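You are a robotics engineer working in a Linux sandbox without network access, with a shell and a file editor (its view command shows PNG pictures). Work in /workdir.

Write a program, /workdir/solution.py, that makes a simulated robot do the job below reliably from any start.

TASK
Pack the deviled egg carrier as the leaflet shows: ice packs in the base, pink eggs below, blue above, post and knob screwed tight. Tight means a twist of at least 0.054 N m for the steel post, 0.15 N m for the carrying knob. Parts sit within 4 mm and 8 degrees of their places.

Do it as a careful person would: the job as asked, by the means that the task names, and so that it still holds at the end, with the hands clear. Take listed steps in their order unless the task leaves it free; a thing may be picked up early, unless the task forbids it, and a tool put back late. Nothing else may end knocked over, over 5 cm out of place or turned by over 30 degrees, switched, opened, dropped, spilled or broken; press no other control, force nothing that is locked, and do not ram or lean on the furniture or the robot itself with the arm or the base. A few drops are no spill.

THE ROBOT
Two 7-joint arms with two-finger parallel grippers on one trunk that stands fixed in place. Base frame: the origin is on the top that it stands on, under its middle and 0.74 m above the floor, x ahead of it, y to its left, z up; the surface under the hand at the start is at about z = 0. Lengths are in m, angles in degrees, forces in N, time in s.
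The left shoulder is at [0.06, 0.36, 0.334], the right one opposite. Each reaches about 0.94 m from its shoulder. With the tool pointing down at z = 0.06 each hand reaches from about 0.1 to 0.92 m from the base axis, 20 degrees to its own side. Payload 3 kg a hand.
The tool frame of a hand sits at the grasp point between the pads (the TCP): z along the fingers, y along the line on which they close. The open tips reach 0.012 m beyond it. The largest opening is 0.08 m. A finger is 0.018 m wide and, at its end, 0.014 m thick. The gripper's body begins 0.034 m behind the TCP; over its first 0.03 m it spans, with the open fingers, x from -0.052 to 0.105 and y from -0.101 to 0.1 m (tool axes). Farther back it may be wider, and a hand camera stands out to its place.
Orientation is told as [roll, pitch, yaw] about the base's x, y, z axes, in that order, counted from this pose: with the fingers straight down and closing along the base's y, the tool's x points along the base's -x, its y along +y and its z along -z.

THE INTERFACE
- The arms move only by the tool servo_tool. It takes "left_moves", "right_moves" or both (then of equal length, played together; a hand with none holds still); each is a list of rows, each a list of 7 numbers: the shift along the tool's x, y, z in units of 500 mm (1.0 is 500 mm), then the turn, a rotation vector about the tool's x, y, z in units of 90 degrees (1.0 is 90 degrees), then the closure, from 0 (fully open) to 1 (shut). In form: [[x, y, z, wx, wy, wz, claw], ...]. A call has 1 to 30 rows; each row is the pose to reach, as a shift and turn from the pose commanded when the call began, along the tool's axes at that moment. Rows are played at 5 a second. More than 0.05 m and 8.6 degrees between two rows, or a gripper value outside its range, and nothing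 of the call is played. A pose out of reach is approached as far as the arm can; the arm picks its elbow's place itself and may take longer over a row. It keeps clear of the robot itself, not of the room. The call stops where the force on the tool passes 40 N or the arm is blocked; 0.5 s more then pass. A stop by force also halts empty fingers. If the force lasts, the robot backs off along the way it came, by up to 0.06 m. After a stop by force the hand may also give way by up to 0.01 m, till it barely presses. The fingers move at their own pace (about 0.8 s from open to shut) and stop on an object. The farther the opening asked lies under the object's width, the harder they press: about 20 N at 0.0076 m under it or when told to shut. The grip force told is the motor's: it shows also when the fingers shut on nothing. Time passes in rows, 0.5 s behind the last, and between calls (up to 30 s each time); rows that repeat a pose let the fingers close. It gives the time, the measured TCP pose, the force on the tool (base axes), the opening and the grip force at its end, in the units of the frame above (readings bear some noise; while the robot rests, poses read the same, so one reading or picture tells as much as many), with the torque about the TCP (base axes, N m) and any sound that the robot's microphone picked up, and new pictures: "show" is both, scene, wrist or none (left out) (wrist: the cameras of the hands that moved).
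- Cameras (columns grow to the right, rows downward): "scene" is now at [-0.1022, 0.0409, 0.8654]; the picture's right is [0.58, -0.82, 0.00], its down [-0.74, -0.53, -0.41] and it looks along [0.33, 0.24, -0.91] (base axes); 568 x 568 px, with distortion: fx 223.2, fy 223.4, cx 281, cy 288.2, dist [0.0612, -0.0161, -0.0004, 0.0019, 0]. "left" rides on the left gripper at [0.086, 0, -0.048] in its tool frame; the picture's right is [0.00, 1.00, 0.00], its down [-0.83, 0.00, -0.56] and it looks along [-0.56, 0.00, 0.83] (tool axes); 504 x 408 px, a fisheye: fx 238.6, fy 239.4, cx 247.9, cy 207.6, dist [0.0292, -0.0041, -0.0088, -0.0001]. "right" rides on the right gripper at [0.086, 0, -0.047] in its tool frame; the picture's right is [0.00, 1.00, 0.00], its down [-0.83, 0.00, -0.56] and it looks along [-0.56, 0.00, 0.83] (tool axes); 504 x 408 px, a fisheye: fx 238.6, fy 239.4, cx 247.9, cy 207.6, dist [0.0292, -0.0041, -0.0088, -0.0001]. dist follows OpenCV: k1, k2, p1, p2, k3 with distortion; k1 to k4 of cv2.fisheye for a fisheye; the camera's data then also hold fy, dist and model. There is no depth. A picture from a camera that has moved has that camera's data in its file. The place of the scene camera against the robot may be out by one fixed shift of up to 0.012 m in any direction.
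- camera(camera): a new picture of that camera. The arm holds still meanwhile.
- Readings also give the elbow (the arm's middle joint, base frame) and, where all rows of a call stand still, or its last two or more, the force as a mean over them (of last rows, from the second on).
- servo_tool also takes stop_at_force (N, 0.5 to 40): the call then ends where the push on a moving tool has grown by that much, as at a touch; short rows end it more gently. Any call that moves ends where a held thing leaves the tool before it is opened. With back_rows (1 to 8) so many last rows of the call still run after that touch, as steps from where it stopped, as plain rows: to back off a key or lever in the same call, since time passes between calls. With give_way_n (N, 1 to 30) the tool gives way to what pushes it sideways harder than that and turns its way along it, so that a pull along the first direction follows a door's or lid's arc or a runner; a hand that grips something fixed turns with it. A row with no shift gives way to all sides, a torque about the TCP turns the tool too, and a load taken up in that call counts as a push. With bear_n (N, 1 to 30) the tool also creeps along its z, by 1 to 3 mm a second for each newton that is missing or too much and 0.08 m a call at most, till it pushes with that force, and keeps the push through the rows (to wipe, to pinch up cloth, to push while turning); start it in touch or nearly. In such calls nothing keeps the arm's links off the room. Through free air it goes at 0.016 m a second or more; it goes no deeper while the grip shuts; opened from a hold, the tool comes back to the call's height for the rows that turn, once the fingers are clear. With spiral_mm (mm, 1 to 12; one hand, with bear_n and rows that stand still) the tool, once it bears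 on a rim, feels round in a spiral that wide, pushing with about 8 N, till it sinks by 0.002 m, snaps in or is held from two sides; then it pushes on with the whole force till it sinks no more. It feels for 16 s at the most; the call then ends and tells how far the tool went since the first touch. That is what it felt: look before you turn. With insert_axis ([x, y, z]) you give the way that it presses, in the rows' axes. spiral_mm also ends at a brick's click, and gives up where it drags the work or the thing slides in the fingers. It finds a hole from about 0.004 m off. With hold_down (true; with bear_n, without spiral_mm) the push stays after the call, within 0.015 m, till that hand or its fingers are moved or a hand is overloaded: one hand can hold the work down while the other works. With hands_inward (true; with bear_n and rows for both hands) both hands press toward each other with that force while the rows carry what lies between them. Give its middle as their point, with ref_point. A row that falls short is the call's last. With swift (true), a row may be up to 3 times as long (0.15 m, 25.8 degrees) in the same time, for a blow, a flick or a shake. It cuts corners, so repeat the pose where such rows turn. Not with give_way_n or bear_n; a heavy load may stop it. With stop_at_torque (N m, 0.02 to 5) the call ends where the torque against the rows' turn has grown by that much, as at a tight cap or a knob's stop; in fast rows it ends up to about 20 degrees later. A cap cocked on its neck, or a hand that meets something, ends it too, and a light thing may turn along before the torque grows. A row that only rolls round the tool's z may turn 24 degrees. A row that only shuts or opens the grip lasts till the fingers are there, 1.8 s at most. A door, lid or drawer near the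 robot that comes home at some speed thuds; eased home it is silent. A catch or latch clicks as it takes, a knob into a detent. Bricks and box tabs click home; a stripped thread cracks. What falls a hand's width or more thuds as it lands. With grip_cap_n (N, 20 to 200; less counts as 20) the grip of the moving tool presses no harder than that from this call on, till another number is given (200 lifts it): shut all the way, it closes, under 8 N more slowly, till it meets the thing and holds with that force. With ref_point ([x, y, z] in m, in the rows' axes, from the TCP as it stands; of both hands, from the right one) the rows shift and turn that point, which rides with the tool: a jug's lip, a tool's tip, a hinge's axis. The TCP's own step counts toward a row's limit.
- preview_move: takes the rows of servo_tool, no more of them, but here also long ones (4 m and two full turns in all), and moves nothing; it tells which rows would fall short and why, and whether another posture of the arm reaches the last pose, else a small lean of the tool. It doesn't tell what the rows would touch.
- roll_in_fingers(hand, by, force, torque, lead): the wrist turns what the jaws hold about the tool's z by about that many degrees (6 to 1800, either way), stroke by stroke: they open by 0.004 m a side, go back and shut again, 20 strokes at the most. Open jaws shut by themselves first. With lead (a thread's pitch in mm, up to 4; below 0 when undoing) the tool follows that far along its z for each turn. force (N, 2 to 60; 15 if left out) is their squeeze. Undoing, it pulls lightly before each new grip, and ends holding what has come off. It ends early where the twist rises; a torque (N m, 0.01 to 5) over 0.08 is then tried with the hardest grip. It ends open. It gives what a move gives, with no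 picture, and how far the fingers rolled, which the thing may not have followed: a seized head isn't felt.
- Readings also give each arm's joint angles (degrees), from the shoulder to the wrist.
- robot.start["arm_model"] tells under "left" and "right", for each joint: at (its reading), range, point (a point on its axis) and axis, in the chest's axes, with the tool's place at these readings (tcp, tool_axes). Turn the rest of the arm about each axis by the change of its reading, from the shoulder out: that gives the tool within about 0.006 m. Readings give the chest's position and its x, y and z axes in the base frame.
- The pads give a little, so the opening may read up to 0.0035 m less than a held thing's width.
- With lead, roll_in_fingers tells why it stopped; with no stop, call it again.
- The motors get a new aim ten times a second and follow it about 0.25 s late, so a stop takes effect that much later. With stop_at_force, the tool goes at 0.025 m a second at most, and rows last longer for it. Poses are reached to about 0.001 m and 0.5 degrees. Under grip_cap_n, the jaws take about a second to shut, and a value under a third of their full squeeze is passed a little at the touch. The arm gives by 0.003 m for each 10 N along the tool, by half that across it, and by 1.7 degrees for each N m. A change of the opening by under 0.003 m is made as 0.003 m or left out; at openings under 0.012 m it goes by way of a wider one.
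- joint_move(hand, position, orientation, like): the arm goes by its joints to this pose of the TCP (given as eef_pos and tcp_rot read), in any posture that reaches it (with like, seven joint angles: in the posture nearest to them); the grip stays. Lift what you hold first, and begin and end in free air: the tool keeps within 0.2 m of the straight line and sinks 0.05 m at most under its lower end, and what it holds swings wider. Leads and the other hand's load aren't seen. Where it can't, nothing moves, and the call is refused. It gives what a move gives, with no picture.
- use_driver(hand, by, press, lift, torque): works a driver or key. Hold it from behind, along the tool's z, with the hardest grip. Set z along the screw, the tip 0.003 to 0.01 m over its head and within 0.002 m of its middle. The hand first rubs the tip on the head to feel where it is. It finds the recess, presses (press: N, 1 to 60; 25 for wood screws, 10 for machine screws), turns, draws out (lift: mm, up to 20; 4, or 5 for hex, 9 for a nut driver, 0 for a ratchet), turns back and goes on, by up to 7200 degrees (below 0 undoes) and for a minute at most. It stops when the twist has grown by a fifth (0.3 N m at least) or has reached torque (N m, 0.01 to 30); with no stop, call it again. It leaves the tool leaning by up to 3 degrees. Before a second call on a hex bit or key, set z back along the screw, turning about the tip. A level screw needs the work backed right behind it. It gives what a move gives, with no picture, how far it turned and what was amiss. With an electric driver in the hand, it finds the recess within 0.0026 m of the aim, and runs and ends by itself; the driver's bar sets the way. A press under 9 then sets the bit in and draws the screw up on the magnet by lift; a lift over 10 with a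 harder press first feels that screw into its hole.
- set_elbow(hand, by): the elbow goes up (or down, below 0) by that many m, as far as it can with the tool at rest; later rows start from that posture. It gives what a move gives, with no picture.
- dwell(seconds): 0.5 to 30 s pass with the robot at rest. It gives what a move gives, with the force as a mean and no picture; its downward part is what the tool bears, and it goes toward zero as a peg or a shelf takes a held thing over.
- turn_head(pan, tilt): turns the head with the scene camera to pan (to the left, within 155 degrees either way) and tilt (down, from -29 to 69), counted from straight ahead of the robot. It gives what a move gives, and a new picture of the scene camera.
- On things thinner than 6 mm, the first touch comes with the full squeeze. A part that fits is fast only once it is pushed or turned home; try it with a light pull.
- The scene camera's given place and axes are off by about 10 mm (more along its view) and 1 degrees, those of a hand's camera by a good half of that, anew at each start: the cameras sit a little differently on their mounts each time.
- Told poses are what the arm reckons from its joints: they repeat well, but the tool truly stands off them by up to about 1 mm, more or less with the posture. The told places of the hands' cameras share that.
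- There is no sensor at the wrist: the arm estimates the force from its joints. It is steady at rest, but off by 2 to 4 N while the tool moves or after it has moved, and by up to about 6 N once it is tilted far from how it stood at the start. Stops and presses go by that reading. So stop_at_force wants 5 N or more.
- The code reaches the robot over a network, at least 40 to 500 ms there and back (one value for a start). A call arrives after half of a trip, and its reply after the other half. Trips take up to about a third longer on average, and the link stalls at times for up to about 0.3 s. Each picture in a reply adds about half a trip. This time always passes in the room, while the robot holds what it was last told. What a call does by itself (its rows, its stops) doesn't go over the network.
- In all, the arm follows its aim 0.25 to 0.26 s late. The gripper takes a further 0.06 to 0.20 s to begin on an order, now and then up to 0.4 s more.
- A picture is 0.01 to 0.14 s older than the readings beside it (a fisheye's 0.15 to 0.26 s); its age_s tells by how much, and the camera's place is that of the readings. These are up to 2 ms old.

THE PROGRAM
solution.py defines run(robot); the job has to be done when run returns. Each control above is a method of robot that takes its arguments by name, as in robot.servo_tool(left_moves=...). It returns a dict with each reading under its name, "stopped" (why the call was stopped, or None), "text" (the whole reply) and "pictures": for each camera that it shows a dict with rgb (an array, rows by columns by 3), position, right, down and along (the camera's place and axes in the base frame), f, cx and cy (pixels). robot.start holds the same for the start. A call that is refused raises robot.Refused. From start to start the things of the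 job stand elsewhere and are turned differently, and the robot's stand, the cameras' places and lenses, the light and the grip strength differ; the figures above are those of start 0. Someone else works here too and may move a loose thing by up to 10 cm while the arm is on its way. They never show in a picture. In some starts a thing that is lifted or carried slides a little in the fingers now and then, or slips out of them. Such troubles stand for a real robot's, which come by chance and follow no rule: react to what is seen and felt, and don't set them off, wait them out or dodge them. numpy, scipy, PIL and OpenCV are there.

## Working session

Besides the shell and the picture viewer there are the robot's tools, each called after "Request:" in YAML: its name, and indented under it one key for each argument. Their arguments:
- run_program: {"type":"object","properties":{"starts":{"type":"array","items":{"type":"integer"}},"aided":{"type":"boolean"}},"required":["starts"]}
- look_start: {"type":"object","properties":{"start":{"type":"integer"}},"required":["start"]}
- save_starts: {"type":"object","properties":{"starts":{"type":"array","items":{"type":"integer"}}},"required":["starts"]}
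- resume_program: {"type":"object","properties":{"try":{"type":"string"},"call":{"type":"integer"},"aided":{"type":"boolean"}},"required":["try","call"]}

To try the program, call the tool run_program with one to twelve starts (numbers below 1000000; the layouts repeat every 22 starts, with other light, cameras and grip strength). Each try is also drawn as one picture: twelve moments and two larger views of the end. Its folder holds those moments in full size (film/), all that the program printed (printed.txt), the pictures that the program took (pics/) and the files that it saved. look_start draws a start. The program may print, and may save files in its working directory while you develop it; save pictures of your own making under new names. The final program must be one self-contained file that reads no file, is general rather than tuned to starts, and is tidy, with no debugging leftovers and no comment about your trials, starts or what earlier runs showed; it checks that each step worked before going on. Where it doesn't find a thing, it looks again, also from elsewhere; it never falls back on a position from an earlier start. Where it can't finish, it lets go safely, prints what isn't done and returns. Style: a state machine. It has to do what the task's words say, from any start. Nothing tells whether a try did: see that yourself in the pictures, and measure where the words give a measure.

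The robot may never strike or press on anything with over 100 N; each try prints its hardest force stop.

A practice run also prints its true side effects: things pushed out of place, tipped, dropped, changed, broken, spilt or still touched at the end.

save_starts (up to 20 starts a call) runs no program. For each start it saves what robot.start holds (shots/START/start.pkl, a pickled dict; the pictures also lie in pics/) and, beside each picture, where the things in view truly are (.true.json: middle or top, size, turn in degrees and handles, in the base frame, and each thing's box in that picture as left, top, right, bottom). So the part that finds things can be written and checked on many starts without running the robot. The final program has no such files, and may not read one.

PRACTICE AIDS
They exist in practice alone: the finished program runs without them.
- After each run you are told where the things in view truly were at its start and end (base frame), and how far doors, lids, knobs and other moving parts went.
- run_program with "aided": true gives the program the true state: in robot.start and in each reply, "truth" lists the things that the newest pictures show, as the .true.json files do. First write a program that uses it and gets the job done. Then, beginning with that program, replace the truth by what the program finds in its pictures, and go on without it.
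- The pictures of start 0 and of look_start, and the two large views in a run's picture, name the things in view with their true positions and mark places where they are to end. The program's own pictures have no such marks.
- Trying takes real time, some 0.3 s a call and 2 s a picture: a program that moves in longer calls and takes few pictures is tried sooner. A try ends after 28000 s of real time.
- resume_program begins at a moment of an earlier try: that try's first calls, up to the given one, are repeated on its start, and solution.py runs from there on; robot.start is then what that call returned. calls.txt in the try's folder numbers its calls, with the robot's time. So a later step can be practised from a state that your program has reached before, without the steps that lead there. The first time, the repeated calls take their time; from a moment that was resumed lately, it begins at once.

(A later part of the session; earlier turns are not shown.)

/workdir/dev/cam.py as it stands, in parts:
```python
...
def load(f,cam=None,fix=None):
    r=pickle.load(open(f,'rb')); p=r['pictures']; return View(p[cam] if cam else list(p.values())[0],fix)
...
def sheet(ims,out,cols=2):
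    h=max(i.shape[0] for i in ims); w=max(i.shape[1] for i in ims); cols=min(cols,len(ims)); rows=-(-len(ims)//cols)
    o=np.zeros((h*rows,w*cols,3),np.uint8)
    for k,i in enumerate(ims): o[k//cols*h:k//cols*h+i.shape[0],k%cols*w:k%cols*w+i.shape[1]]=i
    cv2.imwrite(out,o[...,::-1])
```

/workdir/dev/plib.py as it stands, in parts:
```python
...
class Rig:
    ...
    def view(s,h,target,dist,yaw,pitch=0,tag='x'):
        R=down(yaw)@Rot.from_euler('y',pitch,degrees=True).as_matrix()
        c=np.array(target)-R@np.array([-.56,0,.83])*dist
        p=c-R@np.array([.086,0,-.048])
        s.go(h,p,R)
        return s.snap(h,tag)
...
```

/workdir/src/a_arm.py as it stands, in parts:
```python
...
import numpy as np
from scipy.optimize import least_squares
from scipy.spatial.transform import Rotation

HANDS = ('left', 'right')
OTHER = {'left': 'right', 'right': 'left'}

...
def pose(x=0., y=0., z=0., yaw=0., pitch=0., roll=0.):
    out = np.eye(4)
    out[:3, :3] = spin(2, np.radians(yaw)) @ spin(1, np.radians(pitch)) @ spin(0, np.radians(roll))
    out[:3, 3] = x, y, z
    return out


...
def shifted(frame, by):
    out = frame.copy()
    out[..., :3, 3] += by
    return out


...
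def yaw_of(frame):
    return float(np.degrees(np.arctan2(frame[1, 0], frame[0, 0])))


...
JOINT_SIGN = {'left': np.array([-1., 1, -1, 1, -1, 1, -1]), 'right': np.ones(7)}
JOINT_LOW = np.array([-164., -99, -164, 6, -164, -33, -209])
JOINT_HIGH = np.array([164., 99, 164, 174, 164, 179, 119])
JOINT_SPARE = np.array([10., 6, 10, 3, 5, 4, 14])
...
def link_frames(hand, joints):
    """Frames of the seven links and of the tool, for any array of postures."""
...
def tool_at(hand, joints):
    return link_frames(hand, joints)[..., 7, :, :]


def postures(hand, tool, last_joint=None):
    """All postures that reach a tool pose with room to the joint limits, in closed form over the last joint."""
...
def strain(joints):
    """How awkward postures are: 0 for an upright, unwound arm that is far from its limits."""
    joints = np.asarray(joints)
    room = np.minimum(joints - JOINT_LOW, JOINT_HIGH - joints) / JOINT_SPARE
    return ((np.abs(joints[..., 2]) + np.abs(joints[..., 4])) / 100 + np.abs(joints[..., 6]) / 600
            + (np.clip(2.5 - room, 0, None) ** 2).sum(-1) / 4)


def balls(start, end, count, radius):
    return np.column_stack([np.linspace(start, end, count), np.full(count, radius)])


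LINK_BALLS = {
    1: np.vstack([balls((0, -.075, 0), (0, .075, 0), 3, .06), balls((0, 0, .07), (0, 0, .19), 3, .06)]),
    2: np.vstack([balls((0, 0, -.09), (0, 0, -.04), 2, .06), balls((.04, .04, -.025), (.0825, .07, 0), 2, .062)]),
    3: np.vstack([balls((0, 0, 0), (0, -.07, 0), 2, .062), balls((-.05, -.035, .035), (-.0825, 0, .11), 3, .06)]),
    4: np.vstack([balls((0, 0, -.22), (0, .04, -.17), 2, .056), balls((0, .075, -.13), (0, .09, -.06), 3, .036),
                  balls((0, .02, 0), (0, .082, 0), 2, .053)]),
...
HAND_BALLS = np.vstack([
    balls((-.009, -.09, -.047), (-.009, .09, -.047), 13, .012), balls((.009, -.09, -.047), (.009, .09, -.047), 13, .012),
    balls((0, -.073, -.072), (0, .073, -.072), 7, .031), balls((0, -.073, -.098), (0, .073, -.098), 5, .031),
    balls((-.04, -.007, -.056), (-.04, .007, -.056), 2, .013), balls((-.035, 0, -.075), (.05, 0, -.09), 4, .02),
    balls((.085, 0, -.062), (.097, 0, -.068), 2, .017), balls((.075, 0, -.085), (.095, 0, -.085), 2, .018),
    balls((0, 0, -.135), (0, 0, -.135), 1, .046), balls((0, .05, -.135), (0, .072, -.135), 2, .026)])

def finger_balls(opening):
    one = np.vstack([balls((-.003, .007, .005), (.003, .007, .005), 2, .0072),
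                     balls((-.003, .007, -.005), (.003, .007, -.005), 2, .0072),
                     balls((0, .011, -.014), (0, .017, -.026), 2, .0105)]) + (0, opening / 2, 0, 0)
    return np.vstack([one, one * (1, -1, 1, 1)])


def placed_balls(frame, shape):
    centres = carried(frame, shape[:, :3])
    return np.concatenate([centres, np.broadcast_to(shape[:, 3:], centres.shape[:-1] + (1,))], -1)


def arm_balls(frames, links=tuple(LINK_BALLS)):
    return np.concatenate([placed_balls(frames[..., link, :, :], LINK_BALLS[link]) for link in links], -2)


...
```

```bash
cd /workdir && python3 - <<'E'
import sys; sys.path.insert(0,'dev')
from cam import *
ims=[]
for s in (1,7,12,15):
    r=pickle.load(open(f'shots/{s}/start.pkl','rb'))
    for c in('scene','left','right'): ims.append(r['pictures'][c]['rgb'])
sheet(ims,'v/a.png',3)
E
ls runs/005_start0 runs/017_start7 runs/013_start7
```

```text
runs/005_start0:
base1.pkl
base1.png
base2.pkl
base2.png
base3.pkl
base3.png
calls.txt
cover1.pkl
cover1.png
cover2.pkl
cover2.png
cover3.pkl
cover3.png
egg0.pkl
egg0.png
egg1.pkl
egg1.png
egg2.pkl
egg2.png
film
film.png
ice1.pkl
ice1.png
knob0.pkl
knob0.png
knob1.pkl
knob1.png
knob2.pkl
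knob2.png
leaf1.pkl
leaf1.png
leaf2.pkl
leaf2.png
pics
post1.pkl
post1.png
post2.pkl
post2.png
post3.pkl
post3.png
printed.txt
solution.py
tray1.pkl
tray1.png
tray2.pkl
tray2.png

runs/013_start7:
calls.txt
film
film.png
n1.pkl
n1.png
n2.pkl
n2.png
n3.pkl
n3.png
pics
post_d.pkl
post_d.png
printed.txt
roll0.pkl
roll0.png
roll1.pkl
roll1.png
roll2.pkl
roll2.png
solution.py

runs/017_start7:
calls.txt
film
film.png
k0.pkl
k0.png
k1.pkl
k1.png
k2.pkl
k2.png
k3.pkl
k3.png
k4.pkl
k4.png
k5.pkl
k5.png
k6.pkl
k6.png
pics
printed.txt
roll0.pkl
roll0.png
roll1.pkl
roll1.png
roll2.pkl
roll2.png
roll3.pkl
roll3.png
s0.pkl
s0.png
solution.py
```

View /workdir/v/a.png

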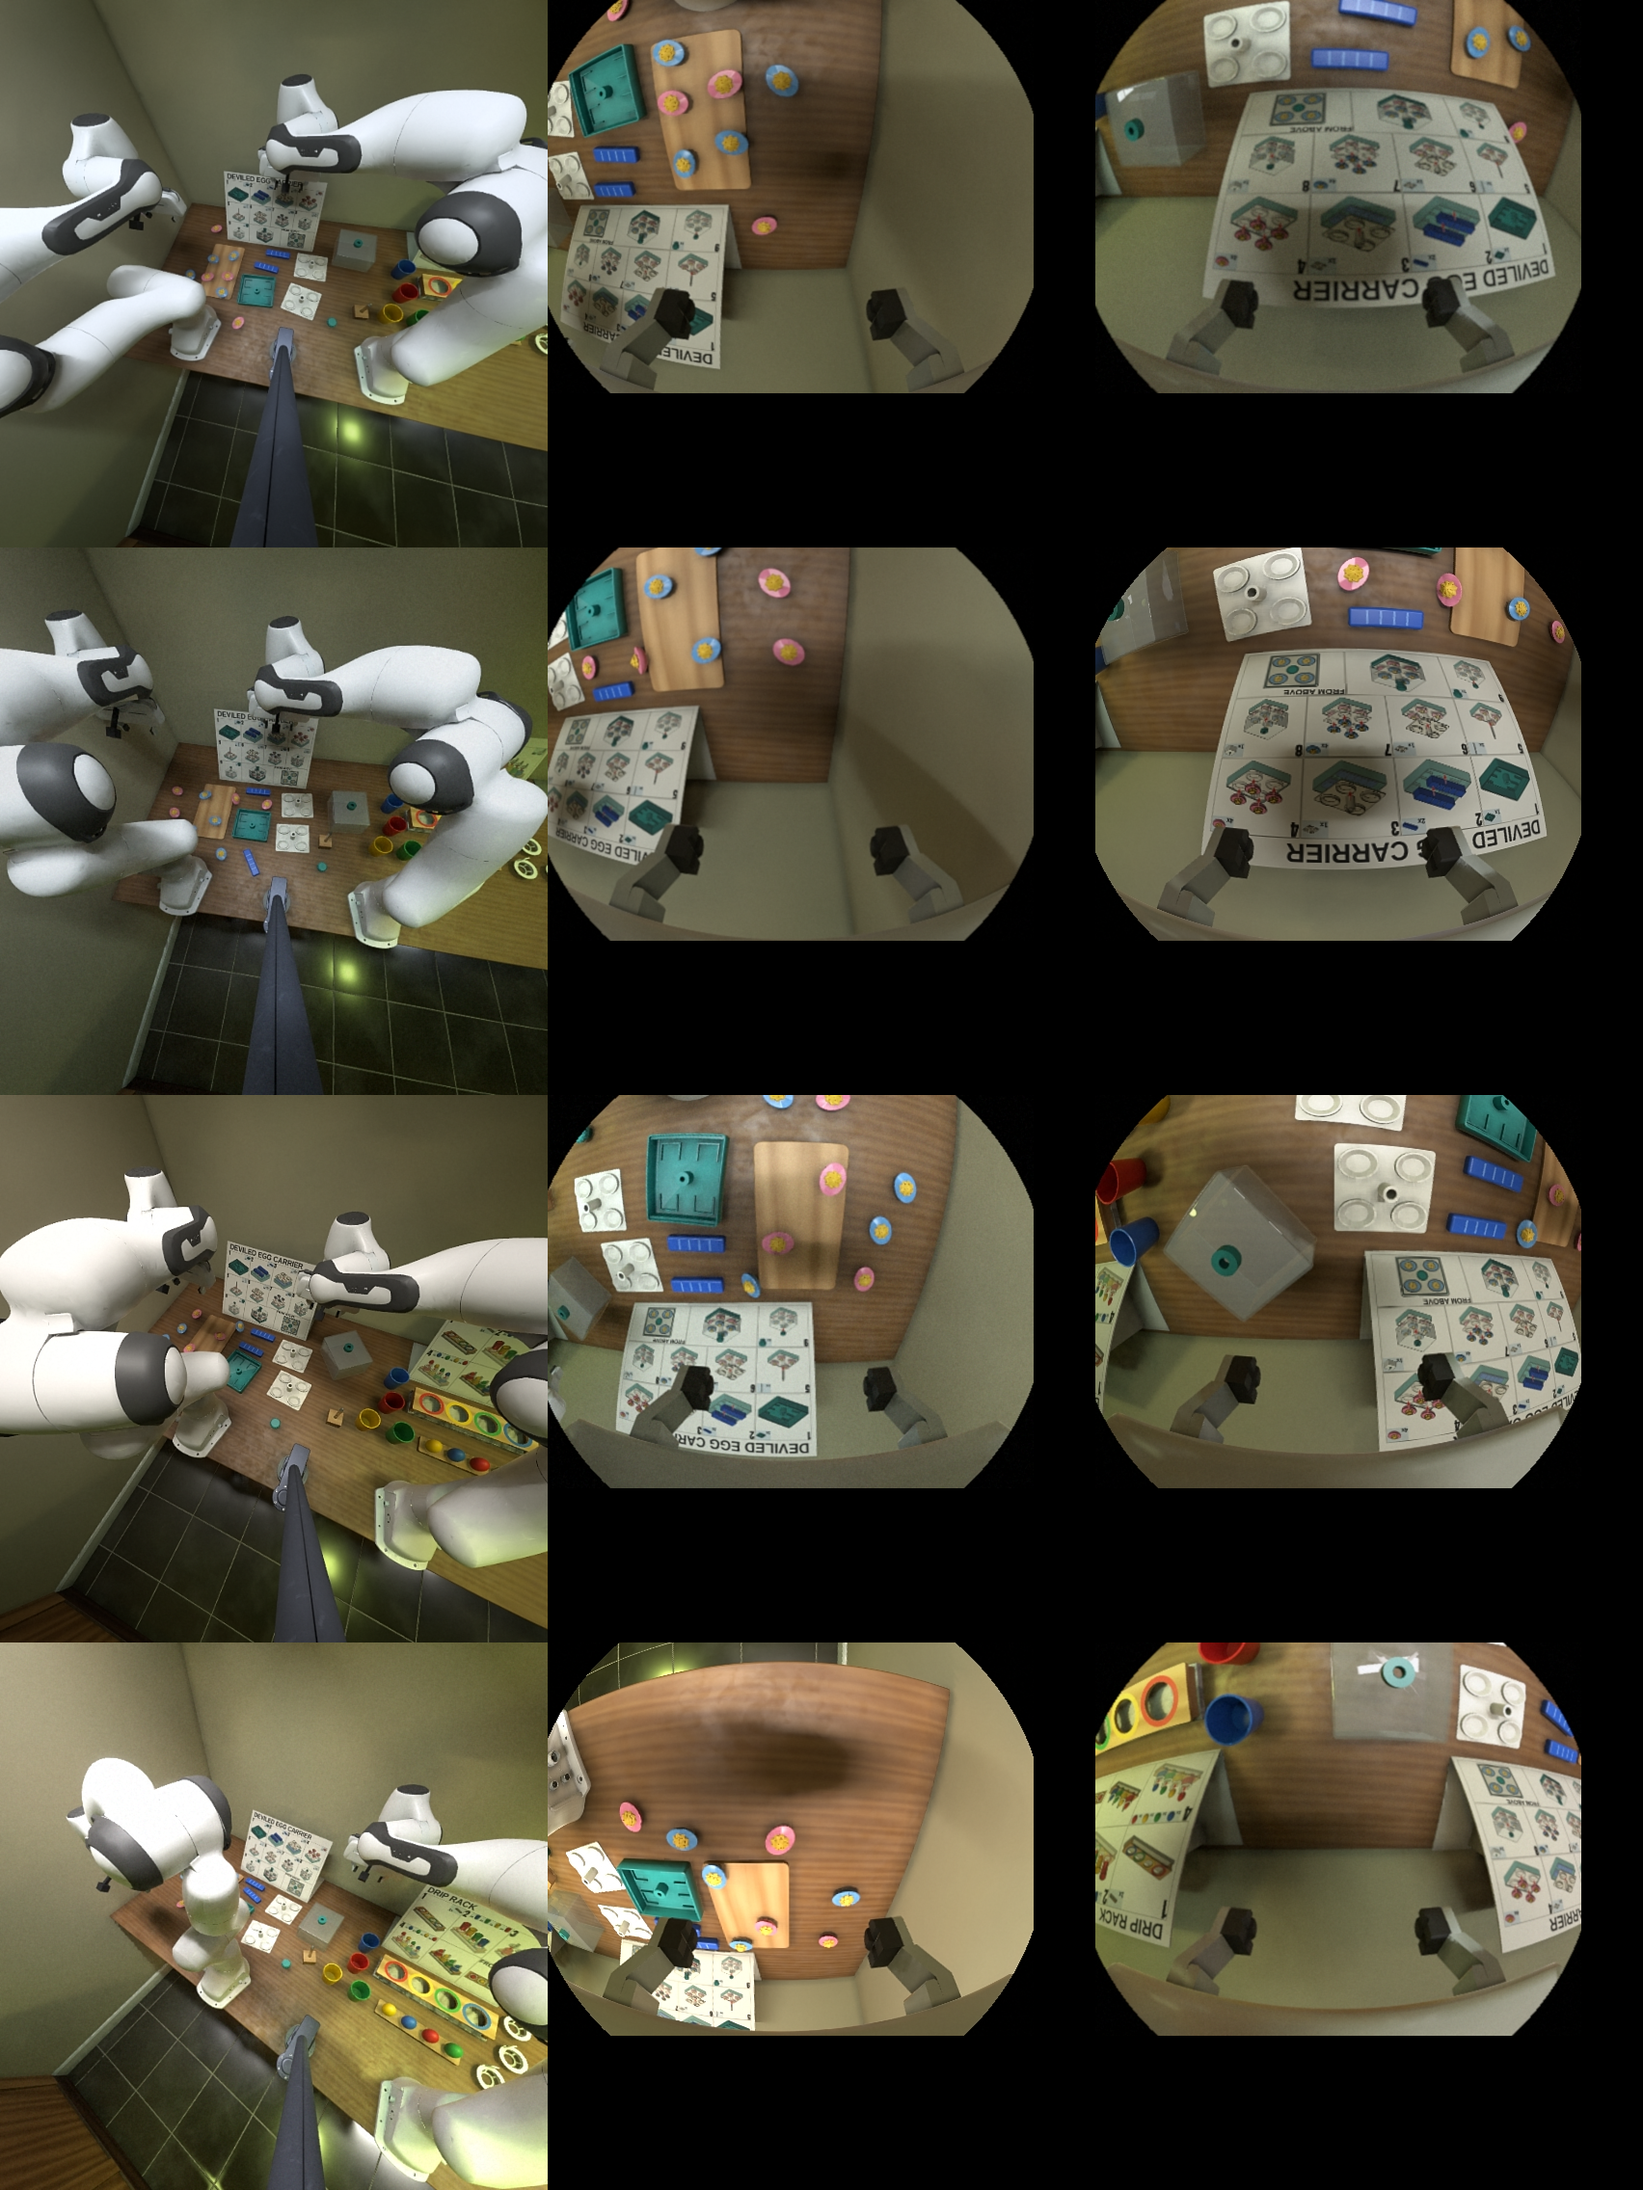

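```bash
cd /workdir && grep -h "^jm" runs/*/printed.txt | cut -c1-230 | head -24; grep -l "base" dev/p*.py; grep -n -i "boss\|move the base\|base grip" dev/p*.py | head; cat runs/017_start7/calls.txt | head -20 | cut -c1-200
```

```text
jm [  4.3 -33.7   4.6 148.4   2.8  65.3   7. ] -> [4.2, -34.0, 4.8, 148.6, 2.8, 65.0, 7.0] err [-0.0002 -0.0002 -0.0001] dt 2.7 real 2.5 None []
jm [-41.  -33.5  31.2 160.1  21.4  51.4  62. ] -> [-39.3, -33.0, 29.4, 160.2, 20.1, 51.0, 63.1] err [-0.      0.0001  0.    ] dt 2.7 real 1.9 None []
jm [ 31.9 -39.8 -45.6 159.  -33.4  56.2 -76. ] -> [31.4, -39.7, -45.1, 159.2, -33.2, 55.8, -76.1] err [-0.     -0.0002  0.0002] dt 4.1 real 5.0 None []
jm [  -4.8  -29.6   -7.3  160.9   -4.8   48.6 -188. ] -> [-2.8, -29.8, -9.6, 160.9, -6.2, 48.4, -187.2] err [0.0002 0.0005 0.0002] dt 3.5 real 2.5 None []
jm [ -4.8 -29.6  -7.3 160.9  -4.8  48.6  -8. ] -> [-5.2, -29.5, -6.9, 160.9, -4.6, 48.6, -8.1] err [-0.0001  0.0003 -0.0002] dt 5.0 real 4.4 None []
jm [ -44.9   10.9   34.2  152.   161.8  -19.9 -174. ] -> [-47.1, 11.2, 37.5, 152.2, 159.2, -20.1, -170.3] err [ 0.     -0.0004  0.0001] dt 5.0 real 4.4 None []
jm REFUSED [  6.7 -44.    6.3 170.3   5.4  53.7   8. ] it found no way there; nothing moved
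jm REFUSED [ 46.3 -24.3  -5.2 148.6  -2.6  55.6  43. ] it found no way there; nothing moved
jm REFUSED [-4.770e+01  1.620e+01 -2.000e-01  1.268e+02  1.000e-01  3.690e+01
jm [ 86.7 -49.5 -63.2 162.6  22.8  18.3 -87. ] -> [86.8, -49.9, -63.7, 162.7, 21.8, 18.1, -86.3] err [-0.0003 -0.0004 -0.0002] dt 4.2 real 4.7 None []
jm [ 1.960e+01 -2.880e+01 -1.000e-01  1.571e+02 -1.000e-01  5.160e+01
jm [ 1.960e+01 -2.880e+01 -1.000e-01  1.571e+02 -1.000e-01  5.160e+01
jm [ 1.960e+01 -2.880e+01 -1.000e-01  1.571e+02 -1.000e-01  5.160e+01
jm [ 9.500e+00 -3.360e+01 -1.000e-01  1.484e+02 -0.000e+00  6.530e+01
jm [-38.8   5.4   1.1 154.9  -0.3  19.7 -68.5] -> [-36.5, 5.4, -1.2, 154.8, 0.7, 19.9, -69.2] err [0.0002 0.0002 0.0003] dt 5.1 real 4.9 None []
jm [-22.1   7.4  -0.3 161.1   0.2  11.5 -22.5] -> [-18.4, 7.5, -3.4, 161.1, 2.5, 11.4, -24.3] err [ 0.0001 -0.0001 -0.0004] dt 2.2 real 3.2 None []
jm [ 41.5   7.4   0.3 157.6  -0.2  15.  102. ] -> [37.0, 7.3, 4.4, 157.7, -2.1, 14.9, 103.2] err [-0.0006  0.0003  0.0005] dt 3.8 real 5.9 None []
jm [ -22.8   -9.5    0.5  162.     0.2   27.5 -112.5] -> [-18.3, -9.6, -4.4, 162.0, -1.9, 27.6, -110.7] err [-0.0002 -0.0005  0.    ] dt 5.8 real 7.5 None []
jm [-14.1  10.1  -2.9 134.7 -10.8  74.1 -10.5] -> [-13.2, 10.0, -3.8, 135.0, -10.7, 73.8, -10.9] err [-0.0003 -0.0002 -0.0001] dt 3.4 real 5.3 None []
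jm [-22.8  -9.5   0.5 162.    0.2  27.5 -22.5] -> [-21.7, -9.5, -0.7, 162.0, -0.4, 27.6, -22.0] err [ 0.     -0.0005  0.    ] dt 1.9 real 2.4 None []
jm REFUSED [ -53.3    9.8   42.7  152.1  161.8  -21.6 -174. ] it found no way there; nothing moved
jm [-22.8  -9.5   0.5 162.    0.2  27.5 -22.5] -> [-21.7, -9.5, -0.7, 161.9, -0.5, 27.7, -22.0] err [ 0.0002 -0.0006 -0.0001] dt 1.3 real 1.5 None []
jm [-22.6 -25.1   0.3 157.5   0.2  47.6 -22.5] -> [-21.4, -25.0, -1.0, 157.5, -0.7, 47.7, -21.8] err [-0.0003 -0.0003 -0.0005] dt 1.3 real 1.8 None []
jm [-38.8   5.4   1.1 154.9  -0.3  19.7 -68.5] -> [-34.5, 5.5, -3.0, 155.0, 0.3, 19.3, -69.0] err [ 0.0002 -0.0002 -0.0008] dt 2.2 real 2.4 None []
dev/p1.py
dev/p10.py
dev/p11.py
dev/p12.py
dev/p13.py
dev/p3.py
dev/p4.py
dev/p7.py
dev/p8.py
dev/p9.py
dev/plib.py
1 3.3 s joint_move
2 6.3 s joint_move
3 8.3 s servo_tool
4 10.1 s servo_tool
5 12.0 s servo_tool
6 13.4 s servo_tool
7 13.7 s camera
8 15.9 s servo_tool
9 17.5 s servo_tool
10 17.8 s camera
11 35.9 s servo_tool
12 36.2 s camera
13 38.2 s servo_tool
14 39.9 s servo_tool
15 41.1 s dwell
16 43.1 s servo_tool
17 45.3 s servo_tool
18 45.6 s camera
19 48.8 s servo_tool
20 49.1 s camera
```

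```bash
cd /workdir && python3 - <<'E'
import sys; sys.path.insert(0,'dev')
from cam import *
R='runs/005_start0/'
ims=[load(R+n+'.pkl').rgb for n in 'base1 base3 ice1 tray1 egg0 egg2 post1 post3 knob1 cover1 cover3 leaf1'.split()]
sheet(ims,'v/a.png',3)
E
```

```text
(no output)
```

View /workdir/v/a.png

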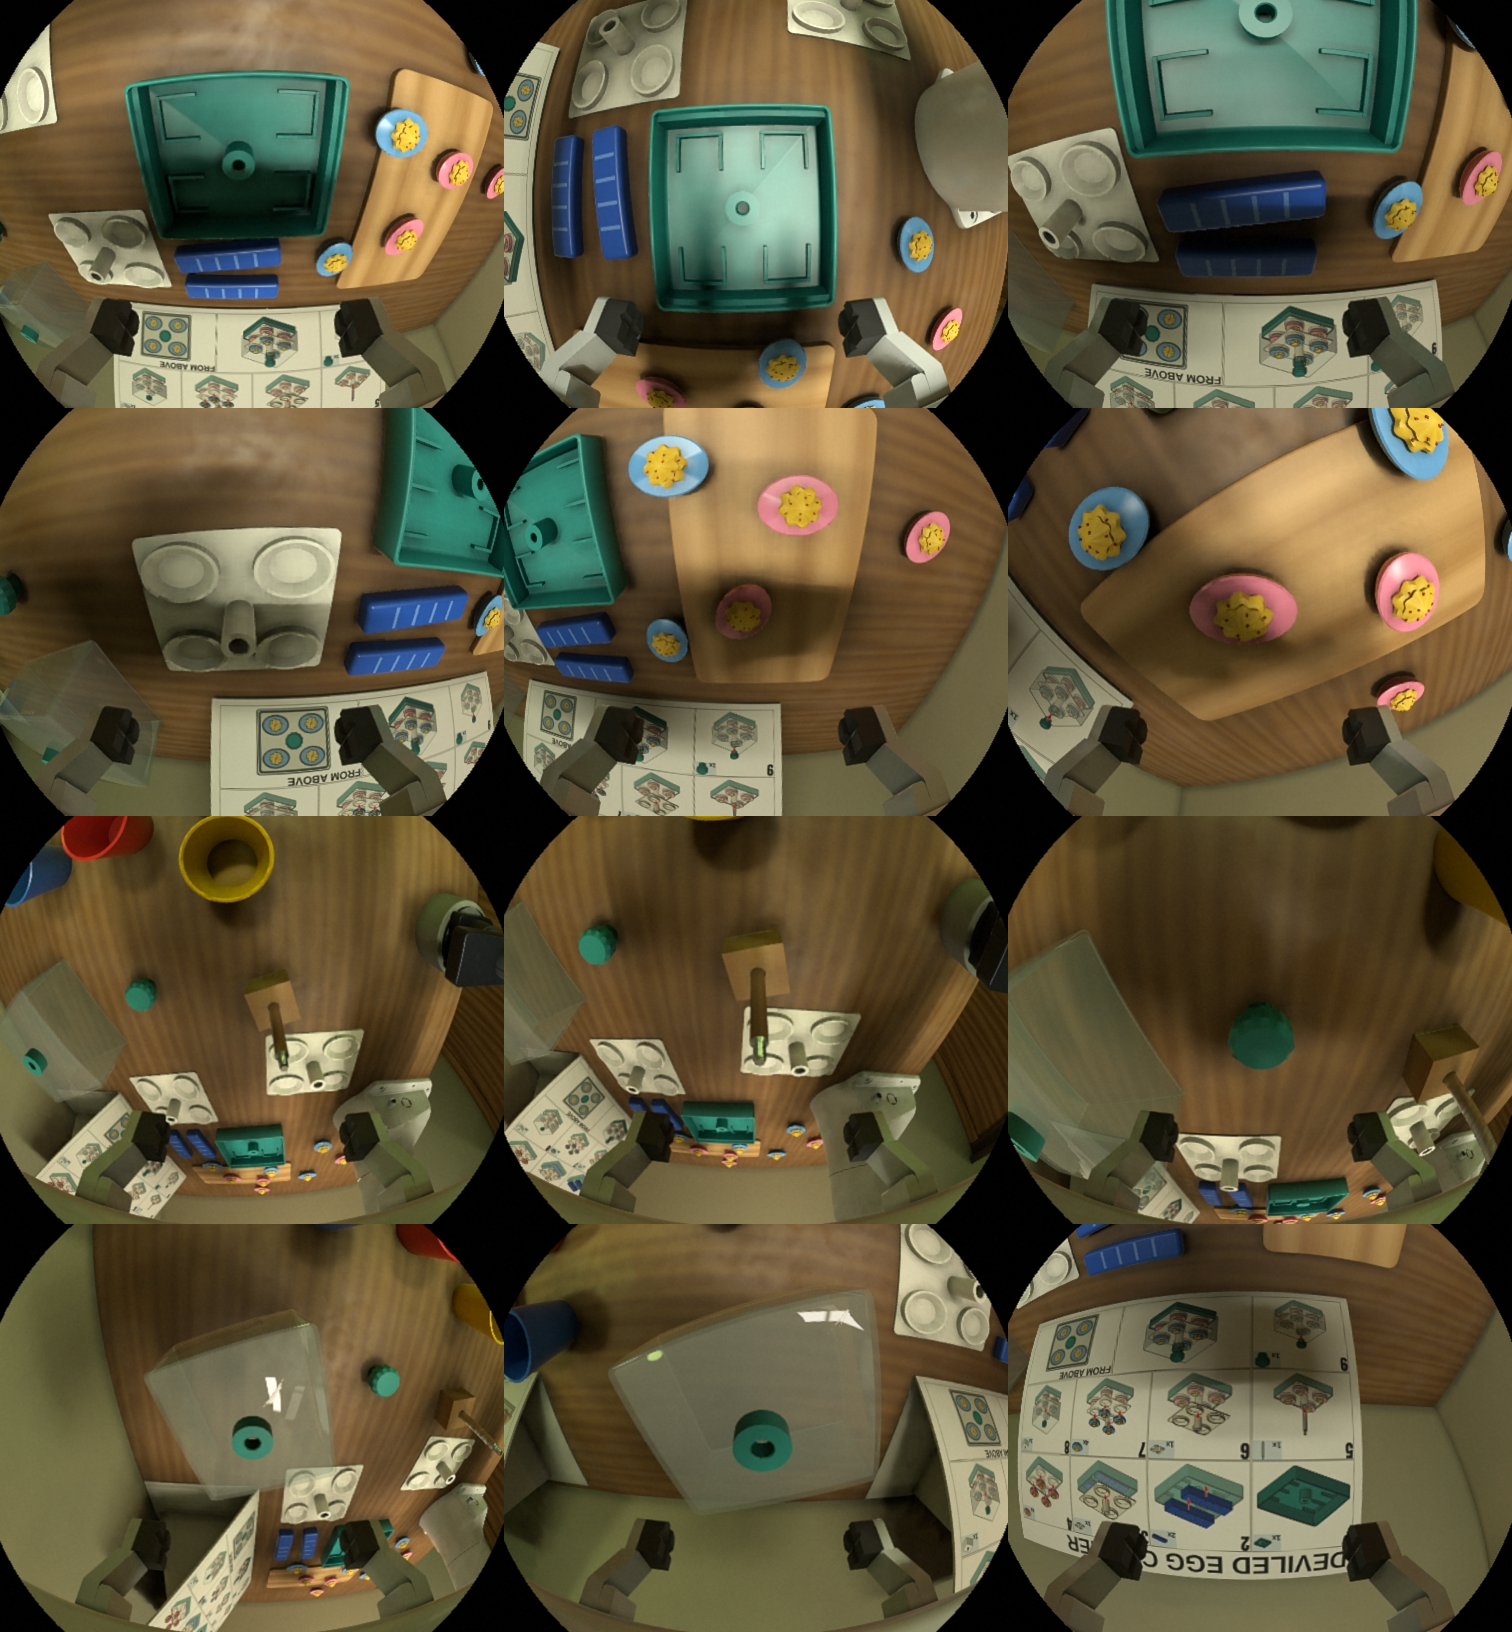

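```bash
cd /workdir && python3 - <<'E'
s=open('src/a_arm.py').read()
s=s.replace("""from scipy.optimize import least_squares
from scipy.spatial.transform import Rotation
""","""from scipy.optimize import least_squares
from scipy.sparse.csgraph import dijkstra
from scipy.spatial.distance import cdist
from scipy.spatial.transform import Rotation
""")
s=s.replace("""LINK_BALLS = {
    1:""","""LINK_BALLS = {
    0: balls((0, -.05, -.06), (0, -.05, -.06), 1, .06),
    1:""")
s=s.replace("balls((0, 0, -.135), (0, 0, -.135), 1, .046), balls((0, .05, -.135), (0, .072, -.135), 2, .026)])",
"""balls((0, 0, -.135), (0, 0, -.135), 1, .046), balls((0, -.072, -.135), (0, .072, -.135), 5, .026)])
TRUNK_BALLS = np.vstack([balls((0, 0, .1), (-.1, 0, .87), 16, .035), balls((-.1, 0, .88), (-.1, 0, .88), 1, .07)]
                        + [balls((.06, y, .06), (.06, y, .12), 2, .075) for y in (-.36, .36)]
                        + [balls((.06, y, .17), (.06, y, .26), 4, .06) for y in (-.36, .36)])""")
i=s.index("def arm_balls")
s=s[:i]+'''def arm_balls(hand, frames, links=tuple(LINK_BALLS)):
    """Balls that fill an arm's links. The left arm is the mirror image of the right one."""
    mirror = (1, JOINT_SIGN[hand][0], 1, 1)
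    return np.concatenate([placed_balls(frames[..., link, :, :], LINK_BALLS[link] * mirror) for link in links], -2)


def whole_arm(hand, joints):
    frames = link_frames(hand, joints)
    return np.vstack([arm_balls(hand, frames), placed_balls(frames[7], np.vstack([HAND_BALLS, finger_balls(.08)]))])


def ball_gap(these, those):
    """For each set of moving balls, the least gap to one set of fixed balls."""
    gaps = (cdist(these[..., :3].reshape(-1, 3), those[:, :3]) - those[:, 3]).min(1).reshape(these.shape[:-1])
    return (gaps - these[..., 3]).min(-1)
'''
open('src/a_arm.py','w').write(s)
E
cat > src/b_room.py <<'E'


# ---------------------------------------------------------------------------------------------------------------------
# Free room and ways through it
# ---------------------------------------------------------------------------------------------------------------------

FAR_ENOUGH = .04
ARM_MARGIN = .025
HAND_MARGIN = .003
WALL_MARGIN = .006
TRAVEL_MARGIN = .02
LOAD_TILT = 40.


def box(frame, half_x, half_y, top, corner=0., slope=0.):
    """An upright box that stands on the table, with rounded corners and a top that may rise along its x."""
    return [frame[0, 3], frame[1, 3], np.radians(yaw_of(frame)), half_x, half_y, corner, top, slope]


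ROBOT_FEET = [box(pose(0, 0), .075, .045, .12, .02), box(pose(.02, .36), .115, .1, .022, .03),
              box(pose(.02, -.36), .115, .1, .022, .03)]


def plan_distance(points, boxes):
    """Signed distance in plan view between points and boxes, pair by pair, and each point's x along its box."""
    dx, dy = points[..., 0] - boxes[..., 0], points[..., 1] - boxes[..., 1]
    cos, sin = np.cos(boxes[..., 2]), np.sin(boxes[..., 2])
    along = dx * cos + dy * sin
    qx = np.abs(along) - boxes[..., 3] + boxes[..., 5]
    qy = np.abs(dy * cos - dx * sin) - boxes[..., 4] + boxes[..., 5]
    return np.hypot(qx.clip(0), qy.clip(0)) + np.maximum(qx, qy).clip(None, 0) - boxes[..., 5], along


def box_gap(spheres, boxes):
    """For each set of balls, the least gap to any box, counted up to FAR_ENOUGH."""
    flat = spheres.reshape(-1, 4)
    gaps = np.full(len(flat), FAR_ENOUGH)
    tops = boxes[:, 6] + boxes[:, 7] * boxes[:, 3]
    low = np.flatnonzero(flat[:, 2] - flat[:, 3] < tops.max() + FAR_ENOUGH)
    reach = flat[low, 3:] + FAR_ENOUGH
    near = cdist(flat[low, :2], boxes[:, :2]) < np.hypot(boxes[:, 3], boxes[:, 4]) + reach
    ball, which = np.nonzero(near & (flat[low, 2:3] - reach < tops))
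    points, boxes = flat[low[ball]], boxes[which]
    side, along = plan_distance(points, boxes)
    above = (points[:, 2] - boxes[:, 6] - boxes[:, 7] * along) / np.hypot(1, boxes[:, 7])
    distance = np.hypot(side.clip(0), above.clip(0)) + np.maximum(side, above).clip(None, 0)
    np.minimum.at(gaps, low[ball], distance - points[:, 3])
    return gaps.reshape(spheres.shape[:-1]).min(-1)


class Space:
    """The room that one arm has between the table, the walls, things on the table and the rest of the robot."""

    def __init__(self, hand, walls, boxes, other_joints=None, opening=.08, load=None, load_up=None):
        self.hand, self.walls, self.load_up = hand, walls, load_up
        self.boxes = np.array(ROBOT_FEET + list(boxes))
        self.other = None if other_joints is None else whole_arm(OTHER[hand], other_joints) + (0, 0, 0, .03)
        self.tool_shape = np.vstack([HAND_BALLS + (0, 0, 0, HAND_MARGIN), finger_balls(opening)]
                                    + ([] if load is None else [load]))

    def room_gap(self, spheres):
        to_walls = (self.walls - WALL_MARGIN - spheres[..., :2]).min(-1)
        gap = np.minimum((np.minimum(to_walls, spheres[..., 2]) - spheres[..., 3]).min(-1), box_gap(spheres, self.boxes))
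        return gap if self.other is None else np.minimum(gap, ball_gap(spheres, self.other))

    def tool_gap(self, tools):
        spheres = placed_balls(tools, self.tool_shape)
        return np.minimum(self.room_gap(spheres), ball_gap(spheres, TRUNK_BALLS))

    def arm_gap(self, frames):
        links = self.room_gap(arm_balls(self.hand, frames, (1, 2, 3, 4, 5)) + (0, 0, 0, ARM_MARGIN))
        trunk = ball_gap(arm_balls(self.hand, frames, (2, 3, 4, 5)), TRUNK_BALLS)
        upper = arm_balls(self.hand, frames, (0, 1))[..., None, :, :]
        tool = placed_balls(frames[..., 7, :, :], self.tool_shape[::2])[..., None, :]
        own = (np.linalg.norm(tool[..., :3] - upper[..., :3], axis=-1) - tool[..., 3] - upper[..., 3]).min((-1, -2))
        return np.minimum(links, np.minimum(trunk, own))

    def gap(self, joints):
        frames = link_frames(self.hand, joints)
        return np.minimum(self.tool_gap(frames[..., 7, :, :]), self.arm_gap(frames))

    def free_postures(self, tool, margin=0., count=40):
        """The least strained postures at a tool pose whose links keep clear, best first."""
        options = postures(self.hand, tool)
        options = options[np.argsort(strain(options))]
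        options = options[::len(options) // count + 1]
        return options[self.arm_gap(link_frames(self.hand, options)) > margin] if len(options) else options

    def route(self, start, goal, tries=120):
        """Postures that lead from start to goal through free room, or None."""
        ends = np.array([start, goal])
        end_gaps = self.gap(ends)
        end_tilt = self.load_tilt(ends).max()

        def passable(joints):
            eased = (end_gaps - .002 + .0006 * cdist(joints, ends, 'chebyshev')).min(1)
            return (self.gap(joints) > np.minimum(eased, TRAVEL_MARGIN)) & (self.load_tilt(joints) < end_tilt + LOAD_TILT)

        def open_line(a, b):
            line = np.linspace(a, b, int(np.abs(b - a) @ (1, 1, .7, .8, .4, .4, .2) / 2.5) + 3)
            return passable(line[2::5]).all() and passable(line).all()

        if open_line(start, goal):
            return [goal]
        raised = [nearest_posture(self.hand, shifted(tool_at(self.hand, end), (0, 0, rise)), end)
                  for end in ends for rise in (.04, .09, .15, .22, .32)]
        nodes = np.array([start, goal] + [joints for joints in raised if joints is not None])
        dice = np.random.default_rng(0)
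        for spread in (0, 15, 35):
            if spread:
                pairs, share = dice.choice(nodes, (2, 150)), dice.random((150, 1))
                extra = pairs[0] * share + pairs[1] * (1 - share) + dice.normal(0, spread, (150, 7))
                extra = extra.clip(JOINT_LOW + JOINT_SPARE, JOINT_HIGH - JOINT_SPARE)
                nodes = np.vstack([nodes, extra[passable(extra)][:30]])
            way = lazy_search(nodes, open_line, tries)
            if way is not None:
                return way
        return None

    def load_tilt(self, joints):
        if self.load_up is None:
            return np.zeros(len(joints))
        return np.degrees(np.arccos((tool_at(self.hand, joints)[:, 2, :3] @ self.load_up).clip(-1, 1)))


def nearest_posture(hand, tool, like, within=75.):
    """The posture at a tool pose that is most like a given one, or None if there is only a quite different one."""
    last = (like[6] + np.arange(-45, 45.1, 1.)).clip(JOINT_LOW[6] + JOINT_SPARE[6], JOINT_HIGH[6] - JOINT_SPARE[6])
    options = postures(hand, tool, last)
    options = options[np.abs(options - like).max(1, initial=0) < within]
    return options[np.argmin(((options - like) ** 2).sum(1))] if len(options) else None


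def lazy_search(nodes, open_line, tries):
    """The quickest chain from node 0 to node 1, where a link is only tested once the best chain needs it."""
    cost = cdist(nodes, nodes, 'chebyshev') + .2 * cdist(nodes, nodes) + 40
    cost[0, 1] = cost[1, 0] = 0
    tested = set()
    for _ in range(tries):
        before = dijkstra(cost, indices=1, return_predecessors=True)[1]
        if before[0] < 0:
            return None
        chain = [0]
        while chain[-1] != 1:
            chain.append(before[chain[-1]])
        for a, b in zip(chain, chain[1:]):
            if (a, b) not in tested and not open_line(nodes[a], nodes[b]):
                cost[a, b] = cost[b, a] = 0
                break
            tested.add((a, b))
        else:
            return list(nodes[chain[1:]])
    return None
E
cat > dev/mod.py <<'E'
"""Concatenate src modules and exec them: from mod import *"""
import glob,sys,pickle,time,json,os
_src=''.join(open(f).read() for f in sorted(glob.glob('/workdir/src/*.py')))
open('/tmp/joined.py','w').write(_src)
exec(compile(_src,'/tmp/joined.py','exec'))
np.set_printoptions(precision=3,suppress=True,linewidth=180)
def sheet(ims,out='/workdir/v/a.png',cols=2):
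    ims=[np.dstack([i]*3) if i.ndim==2 else i for i in ims]
    h=max(i.shape[0] for i in ims); w=max(i.shape[1] for i in ims); cols=min(cols,len(ims)); rows=-(-len(ims)//cols)
    o=np.zeros((h*rows,w*cols,3),np.uint8)
    for k,i in enumerate(ims): o[k//cols*h:k//cols*h+i.shape[0],k%cols*w:k%cols*w+i.shape[1]]=i
    cv2.imwrite(out,o[...,::-1])
def start_of(s): return pickle.load(open(f'/workdir/shots/{s}/start.pkl','rb'))
E
python3 - <<'E'
import sys; sys.path.insert(0,'/workdir/dev')
from mod import *
# picture masks: where are the fingers / palm / black border in the hand cameras
A=np.array([start_of(s)['pictures'][c]['rgb'].astype(float).mean(2) for s in range(22) for c in('left','right')])
m=A.mean(0); sd=np.log(A+3).std(0)
print((m<2).sum(), [ (r,np.flatnonzero(m[r]>4)[[0,-1]]) for r in (0,50,100,207,300,400)])
sheet([np.uint8(m.clip(0,127)*2),np.uint8((sd*400).clip(0,255))])
E
```

```text
12133 [(0, array([ 72, 424])), (50, array([ 26, 469])), (100, array([  0, 497])), (207, array([  0, 503])), (300, array([  0, 503])), (400, array([ 55, 440]))]
```

View /workdir/v/a.png

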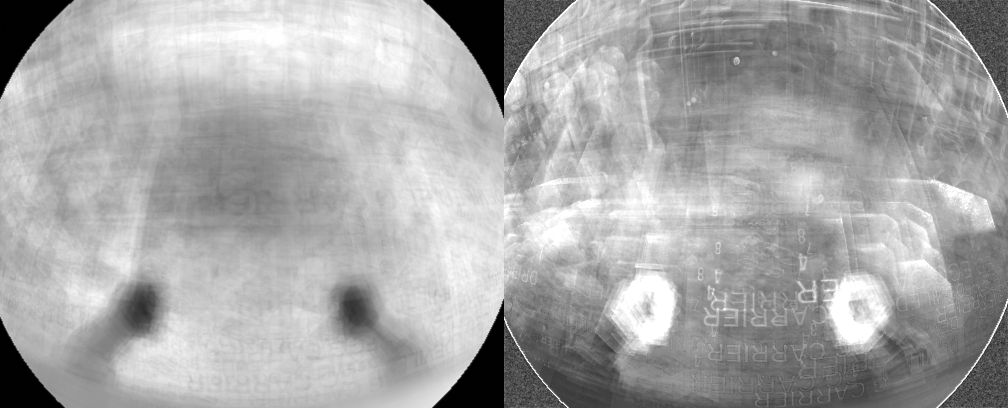

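```bash
cd /workdir && cat > src/c_view.py <<'E'


# ---------------------------------------------------------------------------------------------------------------------
# Pictures
# ---------------------------------------------------------------------------------------------------------------------

class Camera:
    """What is learnt about one camera: how it truly sits on its mount, and how it renders the table's wood."""

    def __init__(self):
        self.fix = np.zeros(6)
        self.wood = None


class View:
    """One picture with its geometry. Pixels that show the robot itself or the lens's border are masked out."""

    def __init__(self, picture, camera, robot_balls):
        self.camera = camera
        self.rgb = np.asarray(picture['rgb'])
        self.told_place = np.array(picture['position'], float)
        axes = np.array([picture['right'], picture['down'], picture['along']], float).T
        self.told_axes = Rotation.from_matrix(axes).as_matrix()
        self.focal = np.array([picture['f'], picture['fy']])
        self.centre = np.array([picture['cx'], picture['cy']])
        self.dist = np.array(picture['dist'], float)
        self.fisheye = picture['model'] == 'fisheye'
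        self.aim()
        self.clear = self.clear_pixels(robot_balls)
        self.level = np.log(cv2.GaussianBlur(self.rgb.astype(np.float32), (0, 0), .7) + 3)
        self.tint = np.dstack([self.level[..., 0] - self.level[..., 1], self.level[..., 2] - self.level[..., 1],
                               self.level.mean(2)])

    def aim(self, fix=None):
        fix = self.camera.fix if fix is None else fix
        self.place = self.told_place + self.told_axes @ fix[:3]
        self.axes = self.told_axes @ Rotation.from_rotvec(fix[3:]).as_matrix()

    def project(self, points):
        seen, k = (points - self.place) @ self.axes, self.dist
        if self.fisheye:
            radius = np.hypot(seen[..., 0], seen[..., 1]) + 1e-12
            angle = np.arctan2(radius, seen[..., 2])
            bent = angle * np.polyval([*k[3::-1], 1], np.minimum(angle, 1.3) ** 2)
            return seen[..., :2] * (bent / radius)[..., None] * self.focal + self.centre
        flat = seen[..., :2] / np.maximum(seen[..., 2:], 1e-3)
        square = (flat ** 2).sum(-1, keepdims=True)
        bent = flat * np.polyval([k[4], k[1], k[0], 1], np.minimum(square, 3.5))
        return (bent + 2 * flat * (flat @ k[[3, 2]])[..., None] + square * k[[3, 2]]) * self.focal + self.centre

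    def sight(self, pixels):
        """Directions of a hand camera's pixels, in the camera's own axes."""
        flat = (pixels - self.centre) / self.focal
        bent = np.linalg.norm(flat, axis=-1, keepdims=True) + 1e-12
        angle = bent
        for _ in range(6):
            angle = bent / np.polyval([*self.dist[3::-1], 1], angle ** 2)
        return np.concatenate([flat * np.sin(angle) / bent, np.cos(angle)], -1)

    def clear_pixels(self, robot_balls):
        clear = np.full(self.rgb.shape[:2], 0 if self.fisheye else 1, np.uint8)
        if self.fisheye:
            cv2.circle(clear, tuple(int(v) for v in self.centre), int(1.08 * self.focal[0]), 1, -1)
            clear[int(self.centre[1] + .58 * self.focal[1]):] = 0
        clear[:2] = clear[-2:] = clear[:, :2] = clear[:, -2:] = 0
        turns = np.linspace(0, 2 * np.pi, 12, endpoint=False)
        for *middle, radius in robot_balls:
            way = np.array(middle) - self.place
            if way @ self.axes[:, 2] > radius / 2 and np.linalg.norm(way) > 1.5 * radius:
                across = np.linalg.svd(way[None])[2][1:]
                rim = middle + 1.1 * radius * np.column_stack([np.cos(turns), np.sin(turns)]) @ across
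                cv2.fillPoly(clear, [self.project(rim).clip(-3000, 3000).round().astype(np.int32)], 0)
        return clear

    def sample(self, image, points, pixels=None):
        """An image's values where points are seen, and whether they are in clear view."""
        pixels = self.project(points) if pixels is None else pixels
        grid = pixels.reshape(len(pixels), -1, 2).clip(-9, 3000).astype(np.float32)
        values = cv2.remap(image, grid, None, cv2.INTER_LINEAR).reshape(pixels.shape[:-1] + image.shape[2:])
        return values, cv2.remap(self.clear, grid, None, cv2.INTER_NEAREST).reshape(pixels.shape[:-1]) > 0


def table_grid(xs, ys, height=0.):
    return np.stack([*np.meshgrid(xs, ys, indexing='ij'), np.full((len(xs), len(ys)), height)], -1)
E
cat > dev/t_wall.py <<'E'
import sys; sys.path.insert(0,'/workdir/dev')
from mod import *
xs,ys=np.arange(-.15,.95,.005),np.arange(-.6,1.25,.005)
ims=[]
for s in map(int,sys.argv[1:]):
    r=start_of(s); B=np.vstack([whole_arm(h,r[h+'_joint angles']) for h in HANDS]+[TRUNK_BALLS])+(0,0,0,.008)
    for c in('scene','left','right'):
        v=View(r['pictures'][c],Camera(),B)
        t,ok=v.sample(v.tint,table_grid(xs,ys))
        core=ok&((xs>.05)&(xs<.7))[:,None]&((ys>-.4)&(ys<.9))[None]
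        ref=np.percentile(t[core][:,0],75)
        im=np.uint8(((t[...,0]-ref)*400+190).clip(0,255)); im=np.dstack([im]*3); im[~ok]=(0,0,90)
        ims.append(im[::-1,::-1])
sheet(ims,cols=3)
E
python3 dev/t_wall.py 0 1 7 15 19 21
```

```text
(no output)
```

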